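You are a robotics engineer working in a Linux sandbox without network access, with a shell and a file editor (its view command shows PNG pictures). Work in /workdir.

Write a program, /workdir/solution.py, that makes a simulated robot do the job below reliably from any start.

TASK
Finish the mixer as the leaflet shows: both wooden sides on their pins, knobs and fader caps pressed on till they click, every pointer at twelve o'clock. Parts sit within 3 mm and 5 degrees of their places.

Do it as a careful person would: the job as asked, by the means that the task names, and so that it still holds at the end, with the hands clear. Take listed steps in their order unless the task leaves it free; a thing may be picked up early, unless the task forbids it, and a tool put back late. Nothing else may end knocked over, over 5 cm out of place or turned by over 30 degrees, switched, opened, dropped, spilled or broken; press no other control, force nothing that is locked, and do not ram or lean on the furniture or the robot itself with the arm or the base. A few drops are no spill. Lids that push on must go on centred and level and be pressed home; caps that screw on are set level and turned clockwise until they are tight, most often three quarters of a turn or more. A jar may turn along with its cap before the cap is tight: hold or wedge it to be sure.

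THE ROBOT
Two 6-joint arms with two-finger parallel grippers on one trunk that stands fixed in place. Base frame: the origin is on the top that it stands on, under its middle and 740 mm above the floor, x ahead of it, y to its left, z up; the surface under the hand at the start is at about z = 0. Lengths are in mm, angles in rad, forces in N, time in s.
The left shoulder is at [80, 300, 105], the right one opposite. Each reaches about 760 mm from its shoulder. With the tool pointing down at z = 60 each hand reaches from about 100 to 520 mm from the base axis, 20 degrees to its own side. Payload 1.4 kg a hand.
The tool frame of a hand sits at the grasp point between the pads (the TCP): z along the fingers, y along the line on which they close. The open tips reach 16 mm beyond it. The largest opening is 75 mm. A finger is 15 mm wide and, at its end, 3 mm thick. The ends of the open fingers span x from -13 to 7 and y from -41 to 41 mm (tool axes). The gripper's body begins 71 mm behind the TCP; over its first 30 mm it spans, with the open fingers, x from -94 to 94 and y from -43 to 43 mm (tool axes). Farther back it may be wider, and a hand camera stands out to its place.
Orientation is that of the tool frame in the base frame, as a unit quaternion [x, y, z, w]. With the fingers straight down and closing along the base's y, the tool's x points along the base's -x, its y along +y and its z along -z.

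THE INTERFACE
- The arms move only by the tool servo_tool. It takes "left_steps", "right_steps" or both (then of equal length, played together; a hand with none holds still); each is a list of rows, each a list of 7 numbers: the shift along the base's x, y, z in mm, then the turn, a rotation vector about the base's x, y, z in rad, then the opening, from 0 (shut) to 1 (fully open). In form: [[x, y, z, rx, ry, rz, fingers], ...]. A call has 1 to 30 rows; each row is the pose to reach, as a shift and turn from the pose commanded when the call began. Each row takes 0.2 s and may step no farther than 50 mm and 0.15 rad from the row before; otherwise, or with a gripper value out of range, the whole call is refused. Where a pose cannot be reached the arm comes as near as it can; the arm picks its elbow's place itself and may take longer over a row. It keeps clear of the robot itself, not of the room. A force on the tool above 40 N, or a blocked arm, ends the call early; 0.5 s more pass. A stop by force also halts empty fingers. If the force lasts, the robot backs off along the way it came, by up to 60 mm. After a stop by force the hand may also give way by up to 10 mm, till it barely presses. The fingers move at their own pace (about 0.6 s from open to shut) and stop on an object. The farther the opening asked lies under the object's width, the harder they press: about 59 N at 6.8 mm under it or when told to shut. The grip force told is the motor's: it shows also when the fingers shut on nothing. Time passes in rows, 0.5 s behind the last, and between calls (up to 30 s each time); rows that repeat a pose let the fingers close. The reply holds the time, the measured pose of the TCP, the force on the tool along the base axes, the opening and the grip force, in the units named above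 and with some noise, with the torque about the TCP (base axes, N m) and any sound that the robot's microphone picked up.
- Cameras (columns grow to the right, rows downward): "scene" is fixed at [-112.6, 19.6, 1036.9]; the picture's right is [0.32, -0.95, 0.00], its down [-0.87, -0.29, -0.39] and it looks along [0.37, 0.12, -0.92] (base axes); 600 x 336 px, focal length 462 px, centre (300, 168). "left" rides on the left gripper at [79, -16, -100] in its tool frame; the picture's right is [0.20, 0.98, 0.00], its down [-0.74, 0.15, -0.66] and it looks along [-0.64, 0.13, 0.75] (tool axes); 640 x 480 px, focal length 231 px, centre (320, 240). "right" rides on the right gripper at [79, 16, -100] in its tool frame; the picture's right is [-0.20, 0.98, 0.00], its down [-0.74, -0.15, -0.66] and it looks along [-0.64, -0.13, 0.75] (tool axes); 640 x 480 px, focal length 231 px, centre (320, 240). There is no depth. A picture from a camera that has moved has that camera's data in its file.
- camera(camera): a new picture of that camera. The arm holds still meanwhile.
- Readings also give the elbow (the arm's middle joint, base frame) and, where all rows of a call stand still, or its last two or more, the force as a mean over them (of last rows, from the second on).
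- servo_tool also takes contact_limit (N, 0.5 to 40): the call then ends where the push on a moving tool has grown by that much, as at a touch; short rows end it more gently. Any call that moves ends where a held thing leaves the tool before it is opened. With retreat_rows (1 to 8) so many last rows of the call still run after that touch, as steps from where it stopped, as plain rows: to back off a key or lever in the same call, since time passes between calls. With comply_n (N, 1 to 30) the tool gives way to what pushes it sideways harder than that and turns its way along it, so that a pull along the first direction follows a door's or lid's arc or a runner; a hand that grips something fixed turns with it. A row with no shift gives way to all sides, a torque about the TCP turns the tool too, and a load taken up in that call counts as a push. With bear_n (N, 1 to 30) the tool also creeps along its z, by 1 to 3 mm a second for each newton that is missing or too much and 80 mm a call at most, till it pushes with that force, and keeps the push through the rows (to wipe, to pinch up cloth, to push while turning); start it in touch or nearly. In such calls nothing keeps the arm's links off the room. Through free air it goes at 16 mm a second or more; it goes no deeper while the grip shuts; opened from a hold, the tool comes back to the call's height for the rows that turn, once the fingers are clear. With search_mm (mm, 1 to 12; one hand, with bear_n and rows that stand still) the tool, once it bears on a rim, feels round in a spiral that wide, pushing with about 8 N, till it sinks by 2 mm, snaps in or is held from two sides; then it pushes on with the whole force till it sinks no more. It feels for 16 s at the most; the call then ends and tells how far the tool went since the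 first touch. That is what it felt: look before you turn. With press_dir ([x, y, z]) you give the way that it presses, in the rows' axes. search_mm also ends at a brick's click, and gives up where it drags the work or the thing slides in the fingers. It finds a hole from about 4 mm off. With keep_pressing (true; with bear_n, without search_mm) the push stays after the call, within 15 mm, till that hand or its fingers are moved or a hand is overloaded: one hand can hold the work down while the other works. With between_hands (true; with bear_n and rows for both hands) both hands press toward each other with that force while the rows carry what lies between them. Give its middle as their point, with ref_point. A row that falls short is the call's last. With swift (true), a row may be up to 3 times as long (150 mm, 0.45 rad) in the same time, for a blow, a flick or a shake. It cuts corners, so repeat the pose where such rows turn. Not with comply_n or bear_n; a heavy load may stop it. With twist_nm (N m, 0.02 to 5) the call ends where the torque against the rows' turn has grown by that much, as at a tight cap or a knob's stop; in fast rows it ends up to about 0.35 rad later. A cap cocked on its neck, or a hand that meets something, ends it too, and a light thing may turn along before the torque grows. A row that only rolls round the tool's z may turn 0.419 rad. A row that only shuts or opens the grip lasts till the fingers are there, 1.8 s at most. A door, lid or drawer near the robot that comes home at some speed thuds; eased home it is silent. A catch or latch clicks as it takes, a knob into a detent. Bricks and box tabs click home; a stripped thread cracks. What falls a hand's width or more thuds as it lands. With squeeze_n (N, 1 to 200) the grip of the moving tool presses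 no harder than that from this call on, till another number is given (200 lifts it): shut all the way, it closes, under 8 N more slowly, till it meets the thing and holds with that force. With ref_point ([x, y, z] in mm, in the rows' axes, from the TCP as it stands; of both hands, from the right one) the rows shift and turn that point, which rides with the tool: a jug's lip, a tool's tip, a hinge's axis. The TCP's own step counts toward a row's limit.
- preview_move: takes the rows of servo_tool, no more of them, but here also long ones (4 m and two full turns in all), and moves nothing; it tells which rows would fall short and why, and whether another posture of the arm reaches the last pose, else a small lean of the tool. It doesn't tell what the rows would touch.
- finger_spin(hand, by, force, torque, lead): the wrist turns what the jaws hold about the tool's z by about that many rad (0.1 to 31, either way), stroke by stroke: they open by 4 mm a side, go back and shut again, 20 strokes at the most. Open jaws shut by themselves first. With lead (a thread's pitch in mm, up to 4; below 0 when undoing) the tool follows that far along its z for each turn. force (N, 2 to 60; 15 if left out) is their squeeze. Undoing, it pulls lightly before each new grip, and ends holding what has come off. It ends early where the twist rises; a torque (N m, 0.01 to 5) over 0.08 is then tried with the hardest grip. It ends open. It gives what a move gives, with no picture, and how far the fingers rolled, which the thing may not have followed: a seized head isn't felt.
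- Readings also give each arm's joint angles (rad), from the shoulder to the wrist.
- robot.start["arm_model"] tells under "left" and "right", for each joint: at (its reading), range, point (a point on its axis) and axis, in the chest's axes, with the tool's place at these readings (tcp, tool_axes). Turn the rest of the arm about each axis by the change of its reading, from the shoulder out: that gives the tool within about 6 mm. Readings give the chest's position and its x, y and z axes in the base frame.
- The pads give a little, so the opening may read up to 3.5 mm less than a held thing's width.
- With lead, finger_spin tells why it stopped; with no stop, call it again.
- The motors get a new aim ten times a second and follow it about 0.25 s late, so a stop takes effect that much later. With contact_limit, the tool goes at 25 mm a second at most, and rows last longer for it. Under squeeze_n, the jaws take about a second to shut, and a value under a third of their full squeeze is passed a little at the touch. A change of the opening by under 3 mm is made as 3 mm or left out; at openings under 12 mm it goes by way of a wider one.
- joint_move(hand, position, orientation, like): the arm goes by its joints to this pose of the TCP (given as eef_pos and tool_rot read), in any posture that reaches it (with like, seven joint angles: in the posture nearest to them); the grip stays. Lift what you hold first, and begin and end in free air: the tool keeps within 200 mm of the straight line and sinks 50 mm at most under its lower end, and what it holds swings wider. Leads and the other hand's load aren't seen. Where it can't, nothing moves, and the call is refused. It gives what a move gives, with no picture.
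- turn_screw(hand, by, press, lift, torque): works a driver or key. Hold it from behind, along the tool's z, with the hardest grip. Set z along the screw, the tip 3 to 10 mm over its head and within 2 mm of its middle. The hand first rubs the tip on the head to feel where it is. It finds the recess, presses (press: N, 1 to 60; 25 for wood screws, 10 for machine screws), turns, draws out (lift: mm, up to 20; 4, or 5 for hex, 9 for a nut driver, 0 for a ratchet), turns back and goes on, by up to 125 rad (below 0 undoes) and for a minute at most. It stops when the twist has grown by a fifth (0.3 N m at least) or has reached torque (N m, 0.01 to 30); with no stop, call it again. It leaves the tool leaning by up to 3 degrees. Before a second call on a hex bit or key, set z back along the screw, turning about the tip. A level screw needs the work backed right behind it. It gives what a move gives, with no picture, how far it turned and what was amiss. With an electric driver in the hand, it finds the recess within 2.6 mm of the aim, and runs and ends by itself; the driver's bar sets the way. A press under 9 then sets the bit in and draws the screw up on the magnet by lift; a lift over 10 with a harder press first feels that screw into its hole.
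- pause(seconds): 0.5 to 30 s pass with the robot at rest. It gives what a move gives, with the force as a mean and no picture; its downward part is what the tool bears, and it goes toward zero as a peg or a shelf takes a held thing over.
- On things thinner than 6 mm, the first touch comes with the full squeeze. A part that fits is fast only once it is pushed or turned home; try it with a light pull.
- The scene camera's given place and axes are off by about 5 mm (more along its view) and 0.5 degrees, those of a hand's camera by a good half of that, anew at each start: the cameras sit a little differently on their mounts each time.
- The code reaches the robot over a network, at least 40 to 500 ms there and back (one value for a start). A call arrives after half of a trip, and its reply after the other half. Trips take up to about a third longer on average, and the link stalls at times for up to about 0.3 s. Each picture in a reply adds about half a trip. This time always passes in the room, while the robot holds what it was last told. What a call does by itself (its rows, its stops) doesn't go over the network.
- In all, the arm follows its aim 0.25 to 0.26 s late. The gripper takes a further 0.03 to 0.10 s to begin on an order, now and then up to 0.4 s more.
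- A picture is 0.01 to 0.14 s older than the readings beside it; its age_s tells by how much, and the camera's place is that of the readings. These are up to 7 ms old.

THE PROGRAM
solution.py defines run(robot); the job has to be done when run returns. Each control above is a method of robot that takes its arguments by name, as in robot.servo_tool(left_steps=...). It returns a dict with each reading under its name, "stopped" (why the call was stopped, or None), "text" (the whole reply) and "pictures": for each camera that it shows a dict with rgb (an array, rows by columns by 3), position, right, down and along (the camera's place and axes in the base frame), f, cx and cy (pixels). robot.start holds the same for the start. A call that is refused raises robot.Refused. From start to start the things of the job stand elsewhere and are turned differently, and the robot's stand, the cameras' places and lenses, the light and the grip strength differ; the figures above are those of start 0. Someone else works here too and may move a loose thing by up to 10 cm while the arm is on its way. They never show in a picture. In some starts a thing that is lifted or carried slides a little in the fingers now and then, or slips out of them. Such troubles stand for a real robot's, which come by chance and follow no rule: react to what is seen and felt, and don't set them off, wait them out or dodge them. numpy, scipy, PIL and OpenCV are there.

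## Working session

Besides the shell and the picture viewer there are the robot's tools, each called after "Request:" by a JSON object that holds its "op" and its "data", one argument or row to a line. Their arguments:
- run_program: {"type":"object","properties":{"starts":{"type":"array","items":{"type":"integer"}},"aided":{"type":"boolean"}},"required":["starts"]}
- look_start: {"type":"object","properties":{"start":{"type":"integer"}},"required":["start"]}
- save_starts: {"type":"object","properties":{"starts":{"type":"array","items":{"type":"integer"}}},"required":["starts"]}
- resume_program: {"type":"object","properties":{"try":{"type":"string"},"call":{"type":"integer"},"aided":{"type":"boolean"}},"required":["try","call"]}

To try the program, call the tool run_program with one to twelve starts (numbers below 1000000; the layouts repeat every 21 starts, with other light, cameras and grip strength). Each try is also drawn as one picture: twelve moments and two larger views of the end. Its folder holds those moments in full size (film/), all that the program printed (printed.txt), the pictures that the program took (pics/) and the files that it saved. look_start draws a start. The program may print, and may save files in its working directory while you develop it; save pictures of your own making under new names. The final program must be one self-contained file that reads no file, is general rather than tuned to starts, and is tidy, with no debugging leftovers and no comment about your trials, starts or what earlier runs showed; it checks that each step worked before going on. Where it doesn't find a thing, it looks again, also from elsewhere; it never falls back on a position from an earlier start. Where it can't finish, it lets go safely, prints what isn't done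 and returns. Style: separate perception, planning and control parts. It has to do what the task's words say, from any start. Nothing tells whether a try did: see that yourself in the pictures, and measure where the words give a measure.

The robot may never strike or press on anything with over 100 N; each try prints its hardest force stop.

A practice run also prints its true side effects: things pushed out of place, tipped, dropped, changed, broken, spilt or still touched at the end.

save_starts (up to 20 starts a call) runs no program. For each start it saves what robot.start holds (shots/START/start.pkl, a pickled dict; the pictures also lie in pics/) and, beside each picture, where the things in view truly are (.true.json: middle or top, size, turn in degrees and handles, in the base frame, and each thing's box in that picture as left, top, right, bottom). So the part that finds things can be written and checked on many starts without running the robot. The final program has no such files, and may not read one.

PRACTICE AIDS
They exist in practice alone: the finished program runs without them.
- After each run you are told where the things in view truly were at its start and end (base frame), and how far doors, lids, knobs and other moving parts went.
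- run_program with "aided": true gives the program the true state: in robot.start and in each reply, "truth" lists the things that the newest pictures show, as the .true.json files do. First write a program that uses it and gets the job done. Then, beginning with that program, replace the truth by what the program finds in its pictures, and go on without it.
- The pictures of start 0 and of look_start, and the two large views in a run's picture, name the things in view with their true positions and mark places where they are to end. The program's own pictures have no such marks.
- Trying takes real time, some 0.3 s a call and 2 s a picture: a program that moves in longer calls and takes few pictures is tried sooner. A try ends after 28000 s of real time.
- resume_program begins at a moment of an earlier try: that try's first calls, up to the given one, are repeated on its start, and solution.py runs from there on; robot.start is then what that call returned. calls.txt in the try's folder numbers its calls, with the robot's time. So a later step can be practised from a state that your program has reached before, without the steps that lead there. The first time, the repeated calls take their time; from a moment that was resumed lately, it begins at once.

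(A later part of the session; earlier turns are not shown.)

```bash
cd /workdir; cat src/d_percep.py
```

```text
# =============================================================================
# Perception
# =============================================================================

class View:
    """One picture of a hand camera, with the arm's state when it was taken."""

    def __init__(self, picture, side, q, opening, calibration):
        self.rgb, self.focal = picture["rgb"], picture["f"]
        self.centre = np.array([picture["cx"], picture["cy"]], float)
        self.size = np.array(self.rgb.shape[1::-1])
        self.side, self.q, self.opening = side, q, opening
        self.locate(calibration)

    def locate(self, calibration):
        self.pose, self.eye = calibration.camera(self.side, self.q), calibration.eye(self.side)

    @property
    def tool(self):
        return self.pose @ invert(self.eye)

    def project(self, points):
        """Where points of the base frame show."""
        points = (points - self.pose[:3, 3]) @ self.pose[:3, :3]
        return points[..., :2] / np.maximum(points[..., 2:], 1.0) * self.focal + self.centre

    def contains(self, pixels, margin=0):
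        return ((pixels > margin) & (pixels < self.size - margin)).all(-1)

    def shows(self, pixels):
        """Which of these pixels lie in the picture and beside the hand."""
        shown = self.contains(pixels, 6)
        shown[shown] = ~self.hand_mask[tuple(pixels[shown].astype(int).T[::-1])]
        return shown

    def on_level(self, pixels, z):
        """Where the rays through these pixels meet a horizontal plane."""
        rays = np.c_[(pixels - self.centre) / self.focal, np.ones(len(pixels))] @ self.pose[:3, :3].T
        return self.pose[:3, 3] + rays * ((z - self.pose[Z, 3]) / np.minimum(rays[:, 2:], -1e-3))

    def silhouette(self, points):
        return cv2.convexHull(np.clip(self.project(points), -3000, 3000).astype(np.float32))[:, 0]

    def mask(self, bodies, margin):
        """The pixels within a margin of convex bodies, each given by its corners."""
        mask = np.zeros(self.rgb.shape[:2], np.uint8)
        for corners in bodies:
            cv2.fillConvexPoly(mask, self.silhouette(corners).astype(np.int32), 1)
        return cv2.dilate(mask, np.ones((2 * margin + 1,) * 2, np.uint8)) > 0

    @cached_property
    def hand_mask(self):
        bodies = [lattice([-70, 8], [-46, 46], [-68, -101]), lattice([-70, 0], [-32, 32], [-101, -125])]
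        for finger in SIDES.values():
            corners = finger_corners(self.opening, finger)
            bodies += [np.vstack(pair) for pair in zip(corners, corners[1:])]
        return self.mask([apply(self.tool, body) for body in bodies], 4)


def in_view(eye, tools, points, farthest):
    """For each tool pose and point, whether the hand's camera would see it well and past the fingers."""
    rays = apply(invert(tools), points) - eye[:3, 3]
    directions = rays @ eye[:3, :3]
    framed = (abs(directions[..., :2]) < directions[..., 2:] * [1.3, 0.98]).all(-1)
    at_fingers = eye[:3, 3] + rays * (eye[X, 3] - FINGER_FRONT) / np.maximum(-rays[..., :1], 1e-3)
    hidden = (at_fingers[..., Z] < 30) & (abs(at_fingers[..., Y]) < 14 + 0.45 * abs(FINGERTIP - at_fingers[..., Z]))
    return framed & ~hidden & (norm(rays) < farthest)


def sample(image, pixels):
    """The image's values at a two-dimensional array of pixel positions."""
    pixels = (pixels - 0.5).astype(np.float32)
    return cv2.remap(image, pixels[..., 0], pixels[..., 1], cv2.INTER_CUBIC, borderMode=cv2.BORDER_REPLICATE)


# ---- The faceplate ----------------------------------------------------------

def bright_spots(view):
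    """Centres of small bright marks, as directions in the camera frame."""
    grey = view.rgb.astype(np.float32).mean(2)
    ground = cv2.medianBlur(grey.astype(np.uint8), 11).astype(np.float32)
    rise = np.clip(grey - ground, 0, None)
    count, labels, stats, _ = cv2.connectedComponentsWithStats((rise > np.maximum(10, 0.2 * ground)).astype(np.uint8))
    grown = np.where(labels > 0, labels, cv2.dilate(labels.astype(np.float32), np.ones((3, 3))).astype(int)).ravel()
    rows, columns = np.indices(grey.shape) + 0.5
    mass = np.bincount(grown, rise.ravel(), count) + 1e-9
    centres = np.stack([np.bincount(grown, (rise * c).ravel(), count) / mass for c in (columns, rows)], 1)
    whole = (stats[:, :2] > 0).all(1) & (stats[:, :2] + stats[:, 2:4] < view.size).all(1)
    return (centres[whole & (stats[:, 4] <= 110)] - view.centre) / view.focal


@dataclass
class FaceFix:
    """The faceplate's pose in a camera's frame. The score counts the marks that fit."""
    pose: np.ndarray
    covariance: np.ndarray = None
    score: float = 0.0


def lock_on_marks(pose, spots, focal):
    """Refine the faceplate's pose by pairing its marks with the nearest bright spots."""
    for reach in (3, 3, 3, 2.5, 2, 1.5, 1, 0.5, 0.5):
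        points = apply(pose, MARKS)
        depth = np.maximum(points[:, Z], 1.0)
        expected = points[:, :2] / depth[:, None]
        distance, nearest = spots.query(expected)
        limit = np.maximum(reach / depth, 0.7 / focal)
        paired = (distance < limit) & (depth > 30)
        if paired.sum() < 10:
            return FaceFix(pose)
        (x, y), near, zero = expected[paired].T, 1 / depth[paired], np.zeros(paired.sum())
        weight = np.tile(1 / np.hypot(1, 3 * distance[paired] / limit[paired]), 2)
        slope = np.r_[np.c_[-x * y, 1 + x * x, -y, near, zero, -x * near],
                      np.c_[-1 - y * y, x * y, x, zero, near, -y * near]] * weight[:, None]
        error = (spots.data[nearest[paired]] - expected[paired]).T.ravel() * weight
        information = slope.T @ slope + 1e-12 * np.eye(6)
        pose = from_twist(np.linalg.solve(information, slope.T @ error)) @ pose
    score = np.exp(-(distance[paired] * focal / 0.4) ** 2).sum()
    return FaceFix(pose, np.linalg.inv(information) * (0.4 / focal) ** 2, score)


def better_fix(fix, rival):
    """The first fix, unless the rival is clearly better."""
    return rival if rival.score > 1.1 * fix.score + 3 else fix


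def track_face(view, face):
    """The faceplate's pose, given that it is within a few mm of where it is expected.

    The faders' ticks also fit when they are one place off, so those poses get their chance.
    """
    spots = cKDTree(bright_spots(view))
    fix = lock_on_marks(invert(view.pose) @ face, spots, view.focal)
    rivals = [lock_on_marks(fix.pose @ shift(y=step), spots, view.focal) for step in (-TICK_PITCH, TICK_PITCH)]
    return better_fix(fix, max(rivals, key=lambda rival: rival.score))


def search_face(view, face, reach, yaws, tilts):
    """The faceplate's pose, by a vote over shifts, turns and camera tilts about the expected one."""
    spots = cKDTree(bright_spots(view))
    pixels = spots.data * view.focal + view.centre
    expected_camera, guesses = view.pose, []
    for about_x, about_y in itertools.product(tilts, tilts):
        view.pose = expected_camera @ from_twist([about_x, about_y, 0, 0, 0, 0])
        found = view.on_level(pixels, FACE_HEIGHT)[:, :2] - face[:2, 3]
        found = found[norm(found) < reach + 130]
        for yaw in yaw_of(face) + yaws:
            cells = ((found[:, None] - apply(turn(Z, yaw), MARKS)[:, :2]).reshape(-1, 2) + reach) / 2
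            cells = cells[((cells >= 0) & (cells < reach)).all(1)].astype(int)
            votes = np.bincount(cells @ [reach, 1], minlength=reach ** 2).reshape(reach, reach).astype(np.float32)
            votes = cv2.GaussianBlur(votes, (0, 0), 0.7) - cv2.GaussianBlur(votes, (0, 0), 3)
            for _ in range(2):
                i, j = np.unravel_index(votes.argmax(), votes.shape)
                place = face[:3, 3] + [2 * i + 1 - reach, 2 * j + 1 - reach, 0]
                guesses.append((votes[i, j], invert(view.pose) @ shift(*place) @ turn(Z, yaw)))
                votes[max(i - 2, 0):i + 3, max(j - 2, 0):j + 3] = 0
    view.pose = expected_camera
    guesses.sort(key=lambda guess: -guess[0])
    return max((lock_on_marks(pose, spots, view.focal) for _, pose in guesses[:30]), key=lambda fix: fix.score)


def find_mixer(views):
    """The faceplate's rough pose, from wherever small bright marks crowd together; or None."""
    crowds = []
    for view in views:
        places = view.on_level(bright_spots(view) * view.focal + view.centre, FACE_HEIGHT)
        places = places[norm(places - view.pose[:3, 3]) < 520]
        if len(places):
            crowd = max(norm(places[:, None] - places) < 110, key=np.sum)
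            crowds.append((crowd.sum(), view, places[crowd].mean(0)))
    best_score, best_pose = 40.0, None
    for _, view, middle in sorted(crowds, key=lambda crowd: -crowd[0]):
        fix = search_face(view, shift(*middle), 100, rad(np.arange(0, 360, 3)), rad([-3, 0, 3]))
        if fix.score > best_score:
            best_score, best_pose = fix.score, view.pose @ fix.pose
        if best_score > 90:
            break
    return best_pose


def lever_evidence(view, face, channel, ys):
    """For each y, how clearly both ends of a light blade show on this fader's dark slot."""
    camera, step = apply(invert(face), view.pose[None, :3, 3])[0], ys[1] - ys[0]
    pixels = view.project(apply(face, lattice([channel], ys, [1.0])))
    light = np.log(sample(view.rgb.astype(np.float32).mean(2), pixels[None])[0].clip(0) + 15)
    usable = view.shows(pixels) & (ys > ys[0] + 1.5) & (ys < ys[-1] - 1.5)
    rise = ndimage.gaussian_filter1d(light, 0.7 / step, order=1) / step * usable
    overhang = (ys - camera[Y]) * min(1 / abs(channel - camera[X]), 8.5 / camera[Z])
    ends = [-end * np.interp(ys + end * (BLADE_HALF + np.maximum(end * overhang, 0)), ys, rise) for end in (-1, 1)]
    return np.minimum(*ends).clip(0) * np.exp(-abs(overhang) / 3) * norm(np.gradient(pixels, axis=0))


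def find_lever(sightings, channel):
    """The y of a fader's lever, from views with the faceplate's pose in each."""
    ys = np.arange(*FADER_TRAVEL, 0.1)
    return ys[sum(lever_evidence(view, face, channel, ys) for view, face in sightings).argmax()]


# ---- Loose parts ------------------------------------------------------------

HUES = {"red": (-30, 20, 0.45), "yellow": (-105, -68, 0.5),
        "green": (-168, -120, 0.4), "blue": (105, 152, 0.33)}       # from, to (degrees), least depth
SURE = 1.1      # the trust from which a sighted part is taken for real


@dataclass(eq=False)
class Part:
    """A part on the table. Support grows with each sighting; doubt is less for a near and full view."""
    kind: Kind
    pose: np.ndarray
    support: float
    doubt: float
    misses: int = 0     # how often it was singled out and came to nothing

    @property
    def trust(self):
        return self.support / 3 ** self.misses

    def overlaps(self, other):
        offset = abs((invert(self.pose) @ other.pose)[:2, 3])
        return other.kind is self.kind and (offset < ((25, 130) if self.kind.form == "side" else 20)).all()


def table_tint(views):
    """The colour that the grey table has in these views of one camera."""
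    colours = []
    for view in views:
        pixels = lattice(np.arange(10, view.size[0], 12), np.arange(10, 0.4 * view.size[1], 12))
        places = view.on_level(pixels, 0)
        columns, rows = pixels[(places[:, X] > 0) & (norm(places - view.pose[:3, 3]) < 500)].astype(int).T
        colours.append(view.rgb[rows, columns])
    return np.median(np.vstack(colours), 0)


def log_colours(view, tint):
    return np.log(cv2.GaussianBlur(view.rgb * (1 / tint).astype(np.float32), (0, 0), 0.8) + 0.07)


def colour_masks(view, tint):
    """For each colour, pairs of masks: pixels that clearly have it, and those that may."""
    logs = log_colours(view, tint)
    redness, blueness = logs[..., 0] - logs[..., 1], logs[..., 2] - logs[..., 1]
    hue, depth = np.degrees(np.arctan2(blueness, redness)), np.hypot(redness, blueness)
    masks = {colour: [((hue > low) & (hue < high) & (depth > least),) * 2]
             for colour, (low, high, least) in HUES.items()}
    light = cv2.morphologyEx(logs.mean(2), cv2.MORPH_CLOSE, np.ones((3, 3), np.uint8))
    levels = [(light > level) & (depth < 0.3) for level in np.arange(-0.3, 1.1, 0.11)]
    masks["white"] = list(zip(levels[1:], levels))
    wood = (redness + 0.45 * blueness > 0.08) & (redness > 0.12) & (redness < 0.5) & (blueness < 0) & (light > -1.2)
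    masks["walnut"] = [(wood, wood)]
    return masks


def fill_of(hull, layers):
    """The area within a convex outline, and each layer's count of pixels there."""
    low = np.maximum(hull.min(0).astype(int), 0)
    high = np.maximum(hull.max(0).astype(int) + 1, 0)
    window = layers[low[1]:high[1], low[0]:high[0]]
    if not window.size:
        return np.zeros(layers.shape[2])
    inside = cv2.fillConvexPoly(np.zeros(window.shape[:2], np.uint8), np.int32((hull - low - 0.5) * 8), 1, shift=3)
    return window[inside > 0].sum(0)


def match_silhouette(view, kind, pose, layers):
    """Slide and turn a standing part until it covers the colour best. Returns its pose and the match."""
    core = kind.corners[kind.corners[:, Z] > 0] if kind.colour == "white" else kind.corners
    halo = kind.corners + [5, 60 if kind is SIDE_PANEL else 5, 5] * np.sign(kind.corners - [0, 0, kind.half[Z]])
    least_shown = 0.25 if kind is SIDE_PANEL else 0.75

    def match(pose):
        hull = view.silhouette(apply(pose, core))
        clear, _, seen = fill_of(hull, layers)
        around = fill_of(view.silhouette(apply(pose, halo)), layers)[1]
        around -= fill_of(view.silhouette(apply(pose, kind.corners)), layers)[1]
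        return clear / (max(seen, least_shown * cv2.contourArea(hull), 1) + around)

    best, lever = match(pose), kind.half[Y]
    for step in (32, 16, 8, 4, 2, 1) if kind.form == "side" else (2, 1):
        moves = [shift(x=step), shift(y=step)] + [turn(Z, step / lever)] * (kind.form != "knob")
        moves += [invert(move) for move in moves]
        for _ in range(4):
            score, moved = max(((match(pose @ move), pose @ move) for move in moves), key=lambda pair: pair[0])
            if score <= best:
                break
            best, pose = score, moved
    return pose, best


def find_parts(view, tint, kinds, blind):
    """The standing parts that a view shows outside its blind pixels."""
    found, masks = [], colour_masks(view, tint)
    for kind in kinds:
        height = kind.height * (0.85 if kind.colour == "white" else 0.5)
        for clear, maybe in masks[kind.colour]:
            layers = np.dstack([clear & ~blind, maybe & ~blind, ~blind])
            _, labels, stats, centres = cv2.connectedComponentsWithStats(layers[..., 0].astype(np.uint8))
            places = view.on_level(centres + 0.5, height)
            distances = norm(places - view.pose[:3, 3])
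            depths = (places - view.pose[:3, 3]) @ view.pose[:3, Z]
            sizes = stats[:, 4] * (depths / view.focal) ** 2 * depths / distances / (4 * kind.half[X] * kind.half[Y])
            for i in np.flatnonzero((stats[:, 4] > 20) & (sizes > 0.25) & (sizes < 4.5) & (places[:, X] > -45)
< truncated lines 305-434 >
...eights = np.clip(strength / CLEAR_EDGE, 0, 1) ** 2 / 0.6 ** 2
        if stage >= 3 and kind.form != "side":
            on_line, across, line, contrast = line_offsets(view, kind, pose)
            points, normals, offsets = np.r_[points, on_line], np.r_[normals, across], np.r_[offsets, line]
            weights = np.r_[weights, np.clip(contrast / 20, 0, 1) ** 2 / 0.15 ** 2]
        trials = view.project(apply(pivot @ from_twist(twist + 1e-4 * np.eye(7, 6, -1)) @ start, points))
        slope = ((trials[1:] - trials[0]) * normals).sum(-1).T / 1e-4
        change = np.zeros(6)
        for tightness in (1.5, 3, 4.5, 6):
            robust = weights / (1 + ((offsets - slope @ change) * tightness / reach) ** 2)
            change = np.linalg.solve(slope.T @ (slope * robust[:, None]) + np.diag(prior),
                                     slope.T @ (robust * offsets) - prior * twist)
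        twist += change
    return pivot @ from_twist(twist) @ start, share


def fit_standing(view, kind, pose):
    """The exact pose of a part that stands upright near this pose, and the share of its outline that fits."""
    turning = 0.2 if kind.form == "knob" else 0.08
    return fit_part(view, kind, pose, pose, [1e-4, 1e-4, turning, 3, 3, 0.01])


def recognise(view, kind, guesses, least=0.4):
    """The exact pose of a part that stands within a few mm of a guess, or None if too little of its outline fits.

    The likeliest guess comes first. This goes by outline and marking, so it also works in the hand's deep shadow.
    """
    starts = [(0, 0), (0, 5), (0, -5), (4, 0), (-4, 0)] + [(0, 10), (0, -10), (0, 15), (0, -15)] * (kind is SIDE_PANEL)
    fits = [fit_standing(view, kind, guess @ shift(*start)) for start in starts for guess in guesses]
    fits = [(pose, share) for pose, share in fits if shows_marking(view, kind, pose)]
    best = max((share for _, share in fits), default=0)
    log("  recognise", np.round([f[1] for f in fits], 2))  #DBG
    return next((pose for pose, share in fits if share > max(best - 0.08, least)), None)


class Hold:
    """Where a part sits in the fingers, kept relative to the hand's camera."""

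    def __init__(self, move, calibration, in_tool):
        self.move, self.kind, self.calibration = move, move.kind, calibration
        self.in_camera = invert(calibration.eye(move.side)) @ in_tool

    @property
    def in_tool(self):
        return self.calibration.eye(self.move.side) @ self.in_camera

    @property
    def points(self):
        return apply(self.in_tool, lattice([-1, 1], np.linspace(-1, 1, 7), [0]) * self.kind.half)

    @property
    def twist(self):
        """How far the part is turned in the fingers from how it was meant to be gripped."""
        return yaw_of(self.move.grasp @ self.in_tool)

    def _fit(self, view, spread, drop=0.0):
        guess = view.pose @ self.in_camera @ shift(z=-drop)
        pose, share = fit_part(view, self.kind, guess, guess, spread, held=True)
        seen = share > (0.25 if self.kind is SIDE_PANEL else 0.4)
        seen &= self.kind.form != "knob" or shows_marking(view, self.kind, pose)
        log("  hold", [round(float(share), 2) * (1 if seen else -1)], tw(invert(view.pose @ self.in_camera) @ pose))  #DBG
        if seen:
            self.in_camera = invert(view.pose) @ pose
        return seen

    def measure(self, view):
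        """Find the part right after it was gripped, when its height in the fingers is known."""
        if self.kind is SIDE_PANEL:
            return self._fit(view, [0.003, 0.003, 0.02, 1.5, 4, 0.01])
        return self._fit(view, [0.003, 0.003, 0.025, 2.5, 2.5, 0.01])

    def follow(self, view):
        """Find the part again; it may have slid down since."""
        if self.kind is SIDE_PANEL:
            return self._fit(view, [0.001, 0.001, 0.01, 0.2, 2, 0.01])
        turning = 0.018 if self.kind.form == "knob" else 0.003
        return any(self._fit(view, [0.003, 0.003, turning, 0.2, 0.2, 3], drop) for drop in (0, 5))

    def deepen(self, drop):
        """The part proved to hang that much lower. It looks as it did, so it lies farther along the line of sight."""
        sight = apply(self.in_camera, [[0, 0, self.kind.height]])[0]
        self.in_camera = shift(*sight * drop / -(sight @ self.in_camera[:3, Z])) @ self.in_camera


# ---- Everything else on the table -------------------------------------------

def stereo_points(first, second, known):
    """Points on textured things above the table that two neighbouring views both show, but for the known bodies."""
    focal, size = 150.0, (520, 330)
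    baseline = second.pose[:3, 3] - first.pose[:3, 3]
    right = baseline / norm(baseline)
    down = np.cross(first.pose[:3, Z] + second.pose[:3, Z], right)
    axes = np.c_[right, down / norm(down), np.cross(right, down / norm(down))]
    lens = np.array([[focal, 0, size[0] / 2], [0, focal, size[1] / 2], [0, 0, 1]])
    images, usable = [], []
    for view in (first, second):
        own = np.array([[view.focal, 0, view.centre[0] - 0.5], [0, view.focal, view.centre[1] - 0.5], [0, 0, 1]])
        warp = lens @ axes.T @ view.pose[:3, :3] @ np.linalg.inv(own)
        grey = cv2.GaussianBlur(cv2.cvtColor(view.rgb, cv2.COLOR_RGB2GRAY), (0, 0), 0.8)
        images.append(cv2.warpPerspective(grey, warp, size))
        unknown = np.uint8(~view.hand_mask & ~view.mask(known, 1))
        usable.append(cv2.erode(cv2.warpPerspective(unknown, warp, size), np.ones((7, 7))) > 0)
    matcher = cv2.StereoSGBM_create(0, 80, 5, P1=200, P2=1600, disp12MaxDiff=1, uniquenessRatio=12,
                                    speckleWindowSize=200, speckleRange=1)
    disparity = matcher.compute(*images) / 16
    texture = cv2.blur(abs(cv2.Sobel(np.log(images[0] + np.float32(15)), -1, 1, 0)), (5, 5))
    rows, columns = np.nonzero((disparity > 8) & usable[0] & (texture > 0.1))
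    both = usable[1][rows, np.maximum(columns - disparity[rows, columns].round().astype(int), 0)]
    rows, columns = rows[both], columns[both]
    rays = np.c_[columns, rows, np.ones(len(rows))] @ np.linalg.inv(lens).T @ axes.T
    rays *= (focal * norm(baseline) / disparity[rows, columns])[:, None]
    points, ranges, height = first.pose[:3, 3] + rays, norm(rays), first.pose[Z, 3]
    return points[(ranges > 0.76 * height) & (ranges < 2 * height) & (points[:, Z] > 14 + 0.03 * ranges)
                  & (points[:, Z] < height - 110)]


def seen_through(view, tint, points):
    """Which points have nothing but bare table behind them in this view, so that nothing is there."""
    logs, window = log_colours(view, tint), np.ones((9, 9), np.uint8)
    even = cv2.morphologyEx(logs[..., 1], cv2.MORPH_GRADIENT, window) < 0.16
    bare = even & (np.ptp(logs, axis=2) < 0.16) & (abs(logs[..., 1] + 0.05) < 0.35)
    pixels = view.project(points)
    through = view.shows(pixels) & (points[:, Z] < view.pose[Z, 3] - 0.4 * norm(points - view.pose[:3, 3]))
    through[through] = bare[tuple(pixels[through].astype(int).T[::-1])]
    return through


# ---- All that is known of the table -----------------------------------------

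@dataclass(eq=False)
class Slot:
    """A part's place on the faceplate."""
    kind: Kind
    x: float
    y: float
    filled: bool = False
    flaw: str = ""


def solid_distance(points, pose, half, rounded=False):
    """Distance to a box or an upright cylinder that stands on the pose; negative inside."""
    local = abs((points - pose[:3, 3]) @ pose[:3, :3] - [0, 0, half[Z]])
    if rounded:
        local[..., X], local[..., Y] = np.hypot(local[..., X], local[..., Y]), 0
    beyond = local - half
    return norm(np.maximum(beyond, 0)) + np.minimum(beyond.max(-1), 0)


class Scene:
    """The loose parts, the mixer's slots, and a distance map of everything else on the table."""

    CELL, CORNER, CELLS = 8.0, np.array([-160.0, -960.0, 0.0]), (125, 240, 50)
    SPOTS = lattice(np.arange(-20, 660, 20), np.arange(-760, 761, 20), [0])

    def __init__(self, calibration):
        self.calibration = calibration
        self.slots = [Slot(kind, *place) for kind in STEPS for place in kind.places]
        self.parts = []
        self.tints = {}
        self.clutter = np.full(self.CELLS, 500.0)
        self.unseen = np.ones(len(self.SPOTS))      # the odds that a part there has gone unnoticed

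    def open_slots(self, kind):
        return [slot for slot in self.slots if slot.kind is kind and not slot.filled]

    def candidates(self, kind, least_trust=0.0):
        """The most trusted parts of a kind, one for each open slot."""
        parts = [part for part in self.parts if part.kind is kind and part.trust > least_trust]
        return sorted(parts, key=lambda part: -part.trust)[:len(self.open_slots(kind))]

    def loose(self):
        likely = [part for kind in STEPS for part in self.candidates(kind)]
        return [part for part in self.parts if part in likely or part.support > SURE]

    def fitted(self):
        face = self.calibration.face()
        return [(slot.kind, face @ shift(slot.x, slot.y, slot.kind.seat)) for slot in self.slots if slot.filled]

    def note_parts(self, view, target=None):
        """Update the loose parts from a view, which is aimed at the target if any. Returns those that it shows."""
        mixer = [apply(self.calibration.face(), lattice([-1, 1], [-1, 1], [-3, 14]) * [*FACE_HALF, 1])]
        blind = view.hand_mask | view.mask(mixer + [apply(pose, kind.corners) for kind, pose in self.fitted()], 4)
        shown = []
        for sighting in find_parts(view, self.tints[view.side], filter(self.open_slots, STEPS), blind):
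            known = next(filter(sighting.overlaps, self.parts), None)
            if known is None:
                self.parts.append(known := Part(sighting.kind, sighting.pose, 0.0, np.inf))
            if known is target or sighting.doubt < 1.1 * known.doubt:
                known.pose, known.doubt = sighting.pose, sighting.doubt
            known.support = min(known.support + min((350 / sighting.doubt) ** 2, 2), 4)
            shown.append(known)
        blind |= view.mask([apply(part.pose, part.kind.corners) for part in shown if part.kind is SIDE_PANEL]
                           + [apply(self.calibration.face(), lattice([-1, 1], [-1, 1], [-48, 0]) * [*PLATE_HALF, 1])], 6)
        for part in [part for part in self.parts if part not in shown]:
            pixels = view.project(apply(part.pose, part.kind.corners))
            near = norm(part.pose[:3, 3] - view.pose[:3, 3]) < 300 and view.contains(pixels, 15).all()
            if near and not blind[tuple(pixels.astype(int).T[::-1])].any():
                if part.kind is SIDE_PANEL or recognise(view, part.kind, [part.pose]) is None:
                    self.doubt(part)
        self.unseen *= 1 - self.sight_chances(view.side, view.tool[None])[0]
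        return shown

    def doubt(self, part):
        """A part did not show where it should have."""
        part.support -= 2
        self.parts = [part for part in self.parts if part.support > 0]

    def suspect(self, pose, radius, odds):
        """A part may be anywhere this near to a pose."""
        self.unseen += odds * (norm(self.SPOTS[:, :2] - pose[:2, 3]) < radius)

    def in_sight(self, side, tools, points, ignore=None):
        """For pairs of a tool pose and a point low over the table, whether nothing stands between camera and point."""
        rays = (tools @ self.calibration.eye(side))[:, :3, 3] - points
        lines = points[:, None] + np.array([[8], [22], [36], [48], [60], [80]]) * (rays / rays[:, Z:])[:, None]
        return (self.clearance(lines, ignore) > 5) & (body_clearance(lines) > -10)

    def visible(self, side, tools, points, farthest, ignore=None):
        """For each tool pose and each point low over the table, whether the hand's camera has a good view of it."""
        visible = in_view(self.calibration.eye(side), tools, points, farthest)
        i, j = np.nonzero(visible)
        visible[i, j] = self.in_sight(side, tools[i], points[j], ignore)
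        return visible

    def sight_chances(self, side, tools):
        """For each tool pose and spot of the table, the chance that a view would find a small part there."""
        distances = norm((tools @ self.calibration.eye(side))[:, None, :3, 3] - self.SPOTS)
        return self.visible(side, tools, self.SPOTS, 480) * 0.8 * np.exp(-(distances / 380) ** 4)

    def map_clutter(self, sweeps, views):
        """Build the distance map from the surfaces that the sweeps show; all that lies under one counts as solid."""
        sides = [apply(part.pose, part.kind.corners) for part in self.candidates(SIDE_PANEL, SURE)]
        points = np.vstack([stereo_points(*pair, sides) for sweep in sweeps for pair in zip(sweep, sweep[1:])])
        points = points[sum(seen_through(view, self.tints[view.side], points) for view in views) < 2]
        points = points[(self._mixer_distance(points) > 25) & (body_clearance(points[:, None] * [1, 1, 0]) > 58)]
        for part in self.loose():
            points = points[solid_distance(points, part.pose, part.kind.half) > 22]
        edges = [low + self.CELL * np.arange(count + 1) for low, count in zip(self.CORNER, self.CELLS)]
        counts = np.histogramdd(points, edges)[0]
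        labels, count = ndimage.label(counts >= 2, np.ones((3, 3, 3)))
        surface = (np.bincount(labels.ravel()) >= 30)[labels] & (labels > 0)
        solid = np.logical_or.accumulate(surface[..., ::-1], 2)[..., ::-1]
        if solid.any():
            self.clutter = (ndimage.distance_transform_edt(~solid) - ndimage.distance_transform_edt(solid)) * self.CELL

    def _mixer_distance(self, points):
        foot = self.calibration.face() @ shift(z=-FACE_HEIGHT)
        return np.minimum(solid_distance(points, foot, np.r_[PLATE_HALF, FACE_HEIGHT / 2]),
                          solid_distance(points, foot, CONTROLS_HALF))

    def clearance(self, points, ignore=None, fitting=False, leeway=0.0):
        """For each set of points, the gap to the nearest thing.

        A hand that fits a part may be on the mixer. The clutter is only roughly known: its distance
        counts half, and the leeway is added to that.
        """
        cells = np.moveaxis((points - self.CORNER) / self.CELL - 0.5, -1, 0)
        gaps = ndimage.map_coordinates(self.clutter, cells, order=1, mode="nearest").min(-1) / 2 - 3 + leeway
        if not fitting:
            gaps = np.minimum(gaps, self._mixer_distance(points).min(-1))
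        low, high = points.min(-2), points.max(-2)
        for kind, pose in self.fitted() + [(part.kind, part.pose) for part in self.loose() if part is not ignore]:
            corners = apply(pose, kind.corners)
            near = (low < corners.max(0) + 30).all(-1) & (high > corners.min(0) - 30).all(-1)
            distances = solid_distance(points[near], pose, kind.half, kind.form == "knob")
            gaps[near] = np.minimum(gaps[near], distances.min(-1))
        return gaps
```

```bash
cd /workdir; sed -n 300,440p src/d_percep.py
```

```text
            places = view.on_level(centres + 0.5, height)
            distances = norm(places - view.pose[:3, 3])
            depths = (places - view.pose[:3, 3]) @ view.pose[:3, Z]
            sizes = stats[:, 4] * (depths / view.focal) ** 2 * depths / distances / (4 * kind.half[X] * kind.half[Y])
            for i in np.flatnonzero((stats[:, 4] > 20) & (sizes > 0.25) & (sizes < 4.5) & (places[:, X] > -45)
                                    & (places[:, X] < 700) & (distances < 700)):
                spread = np.cov(view.on_level(np.argwhere(labels == i)[:, ::-1] + 0.5, height)[:, :2].T)
                across = np.linalg.eigh(spread)[1][:, 0]
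                start = shift(*places[i, :2]) @ turn(Z, np.arctan2(across[Y], across[X]))
                pose, match = match_silhouette(view, kind, start, layers)
                if match > (0.72 if kind is SIDE_PANEL else 0.62):
                    pose = pose @ turn(Z, pointer_turn(view, kind, pose)) if kind.form == "knob" else pose
                    hull = view.silhouette(apply(pose, kind.corners))
                    hidden = max(1 - fill_of(hull, layers)[2] / cv2.contourArea(hull), 0)
                    found.append(Part(kind, pose, match, distances[i] * (1 + 2 * hidden) / match))
    found.sort(key=lambda part: -part.support)
    return [part for i, part in enumerate(found) if not any(map(part.overlaps, found[:i]))]


# ---- The exact pose of one part ---------------------------------------------

FAINT_EDGE, CLEAR_EDGE = 3.3, 11.0      # in grey levels a pixel
SIDE_TOP = rectangle(7.5, 94.5, 53.5)


def ink(view, kind):
    """An image in which the part's pointer or line is bright."""
    rgb = view.rgb.astype(np.float32)
    return rgb.min(2) if kind.colour in ("red", "blue") else -rgb.max(2)


def marking(kind):
    """Points along a knob's pointer or a cap's line, and the direction across it."""
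    if kind.form == "knob":
        return lattice([0], np.linspace(1, kind.half[Y] - 2.4, 8), [kind.height + 0.08]), np.array([1.0, 0, 0])
    return lattice(np.linspace(-4, 4, 8), [0], [kind.height]), np.array([0, 1.0, 0])


def pointer_turn(view, kind, pose):
    """How far a knob's pointer is turned from the pose's y axis, roughly."""
    angles = rad(np.arange(-180, 180, 4))
    rays = apply(pose @ turn(Z, angles), marking(kind)[0][1:-1])
    strength = sample(ink(view, kind), view.project(rays)).mean(1)
    return angles[ndimage.gaussian_filter1d(strength, 2, mode="wrap").argmax()]


def contour(view, corners, pose):
    """Points of a convex body on its silhouette, and the outward direction in the picture at each."""
    pixels = view.project(apply(pose, corners))
    first = cv2.convexHull(pixels.astype(np.float32), returnPoints=False)[:, 0]
    second = np.roll(first, -1)
    along = pixels[second] - pixels[first]
    ends = np.r_[0, np.cumsum(norm(along))]
    steps = np.arange(0.75, ends[-1], max(1.5, ends[-1] / 600))
    edge = np.searchsorted(ends, steps) - 1
    share = ((steps - ends[edge]) / norm(along)[edge])[:, None]
    normals = along[edge, ::-1] * [1, -1] / norm(along)[edge, None]
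    normals *= np.sign(((pixels[first[edge]] - pixels.mean(0)) * normals).sum(1))[:, None]
    return corners[first[edge]] * (1 - share) + corners[second[edge]] * share, normals


def outline(view, kind, pose):
    """A part's contour; for a side, that of its top face too."""
    bodies = [kind.corners] + [SIDE_TOP] * (kind is SIDE_PANEL)
    return map(np.vstack, zip(*(contour(view, corners, pose) for corners in bodies)))


def edge_offsets(image, pixels, normals, reach, span):
    """How far along each normal the strongest nearby edge lies, and its strength, over a span of neighbours."""
    offsets = np.arange(-reach - 1, reach + 1.01, 0.5)
    profiles = sample(image, pixels[:, None] + offsets[:, None] * normals[:, None])
    profiles = ndimage.uniform_filter1d(profiles, span, axis=0)
    slopes, offsets = norm(profiles[:, 2:] - profiles[:, :-2]), offsets[1:-1]
    peak = np.clip((slopes * np.exp(-(offsets / reach) ** 2 / 2)).argmax(1), 1, len(offsets) - 2)
    before, top, after = np.take_along_axis(slopes, peak[:, None] + [-1, 0, 1], 1).T
    return offsets[peak] + 0.25 * np.clip((before - after) / np.minimum(before - 2 * top + after, -1e-6), -2, 2), top


def line_profiles(view, kind, pose):
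    """Rows of pixel positions that cross the pointer or line, and the ink at each."""
    points, across = marking(kind)
    crossings = points[:, None] + np.linspace(-2.4, 2.4, 25)[:, None] * across
    pixels = view.project(apply(pose, crossings))
    return pixels, sample(ink(view, kind), pixels)


def shows_marking(view, kind, pose):
    """Whether the pointer or line is where it belongs. A side has none."""
    if kind is SIDE_PANEL:
        return True
    profile = line_profiles(view, kind, pose)[1].mean(0)
    middle, flank = profile[10:15].mean(), max(profile[:5].mean(), profile[-5:].mean())
    return middle - flank > 0.09 * (max(abs(middle), abs(flank)) + 10)


def line_offsets(view, kind, pose):
    """Points of the pointer or line, with normals, how far off it shows and its contrast."""
    pixels, profiles = line_profiles(view, kind, pose)
    flanks = np.linspace(profiles[:, :2].mean(1), profiles[:, -2:].mean(1), profiles.shape[1]).T
    contrast = (profiles - flanks).max(1)
    mass = np.clip(profiles - flanks - 0.25 * contrast[:, None], 1e-6, None)
    shown = (pixels * mass[..., None]).sum(1) / mass.sum(1)[:, None]
    centres = pixels[:, profiles.shape[1] // 2]
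    normal = (centres[-1] - centres[0])[::-1] * [1, -1] / norm(centres[-1] - centres[0])
    return marking(kind)[0], np.tile(normal, (len(centres), 1)), (shown - centres) @ normal, contrast


def fit_part(view, kind, pose, pivot, spread, held=False):
    """Refine a part's pose on its outline and marking. Returns it and the share of the outline that fits.

    The spread says how far the pose may be off: turns about and shifts along the pivot's axes.
    """
    rgb = view.rgb.astype(np.float32)
    image = np.dstack([rgb.mean(2) * (1.0 if kind.colour == "white" else 0.35),
                       rgb[..., 0] - rgb[..., 1], rgb[..., 2] - rgb[..., 1]])
    prior, twist = np.array(spread, float) ** -2, np.zeros(6)
    start = invert(pivot) @ pose
    for stage, reach in enumerate((5, 4, 3, 2, 2, 1.5, 1.5)):
        pose = pivot @ from_twist(twist) @ start
        if stage == 3 and kind.form == "knob" and spread[Z] > 0.1:
            twist[Z] += pointer_turn(view, kind, pose)
            pose = pivot @ from_twist(twist) @ start
        points, normals = outline(view, kind, pose)
        pixels, in_tool = view.project(apply(pose, points)), apply(invert(view.tool) @ pose, points)
        if held and kind.form != "side":
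            free = (in_tool[:, X] > FINGER_FRONT + 2) | (abs(in_tool[:, Y]) < view.opening / 2 - 2.5)
        else:
            free = view.shows(pixels)
        if free.sum() < 12:
            return pose, 0.0
        points, normals = points[free], normals[free]
        offsets, strength = edge_offsets(image, pixels[free], normals, reach, 5 if kind is SIDE_PANEL else 3)
        on_end = abs(points[:, Y]) > 90         # of a side: short, but all that tells its place lengthwise
        share = np.average((abs(offsets) < 1) & (strength > FAINT_EDGE), weights=1 + 4 * on_end)
        weights = np.clip(strength / CLEAR_EDGE, 0, 1) ** 2 / 0.6 ** 2
        if stage >= 3 and kind.form != "side":
            on_line, across, line, contrast = line_offsets(view, kind, pose)
            points, normals, offsets = np.r_[points, on_line], np.r_[normals, across], np.r_[offsets, line]
            weights = np.r_[weights, np.clip(contrast / 20, 0, 1) ** 2 / 0.15 ** 2]
        trials = view.project(apply(pivot @ from_twist(twist + 1e-4 * np.eye(7, 6, -1)) @ start, points))
        slope = ((trials[1:] - trials[0]) * normals).sum(-1).T / 1e-4
```

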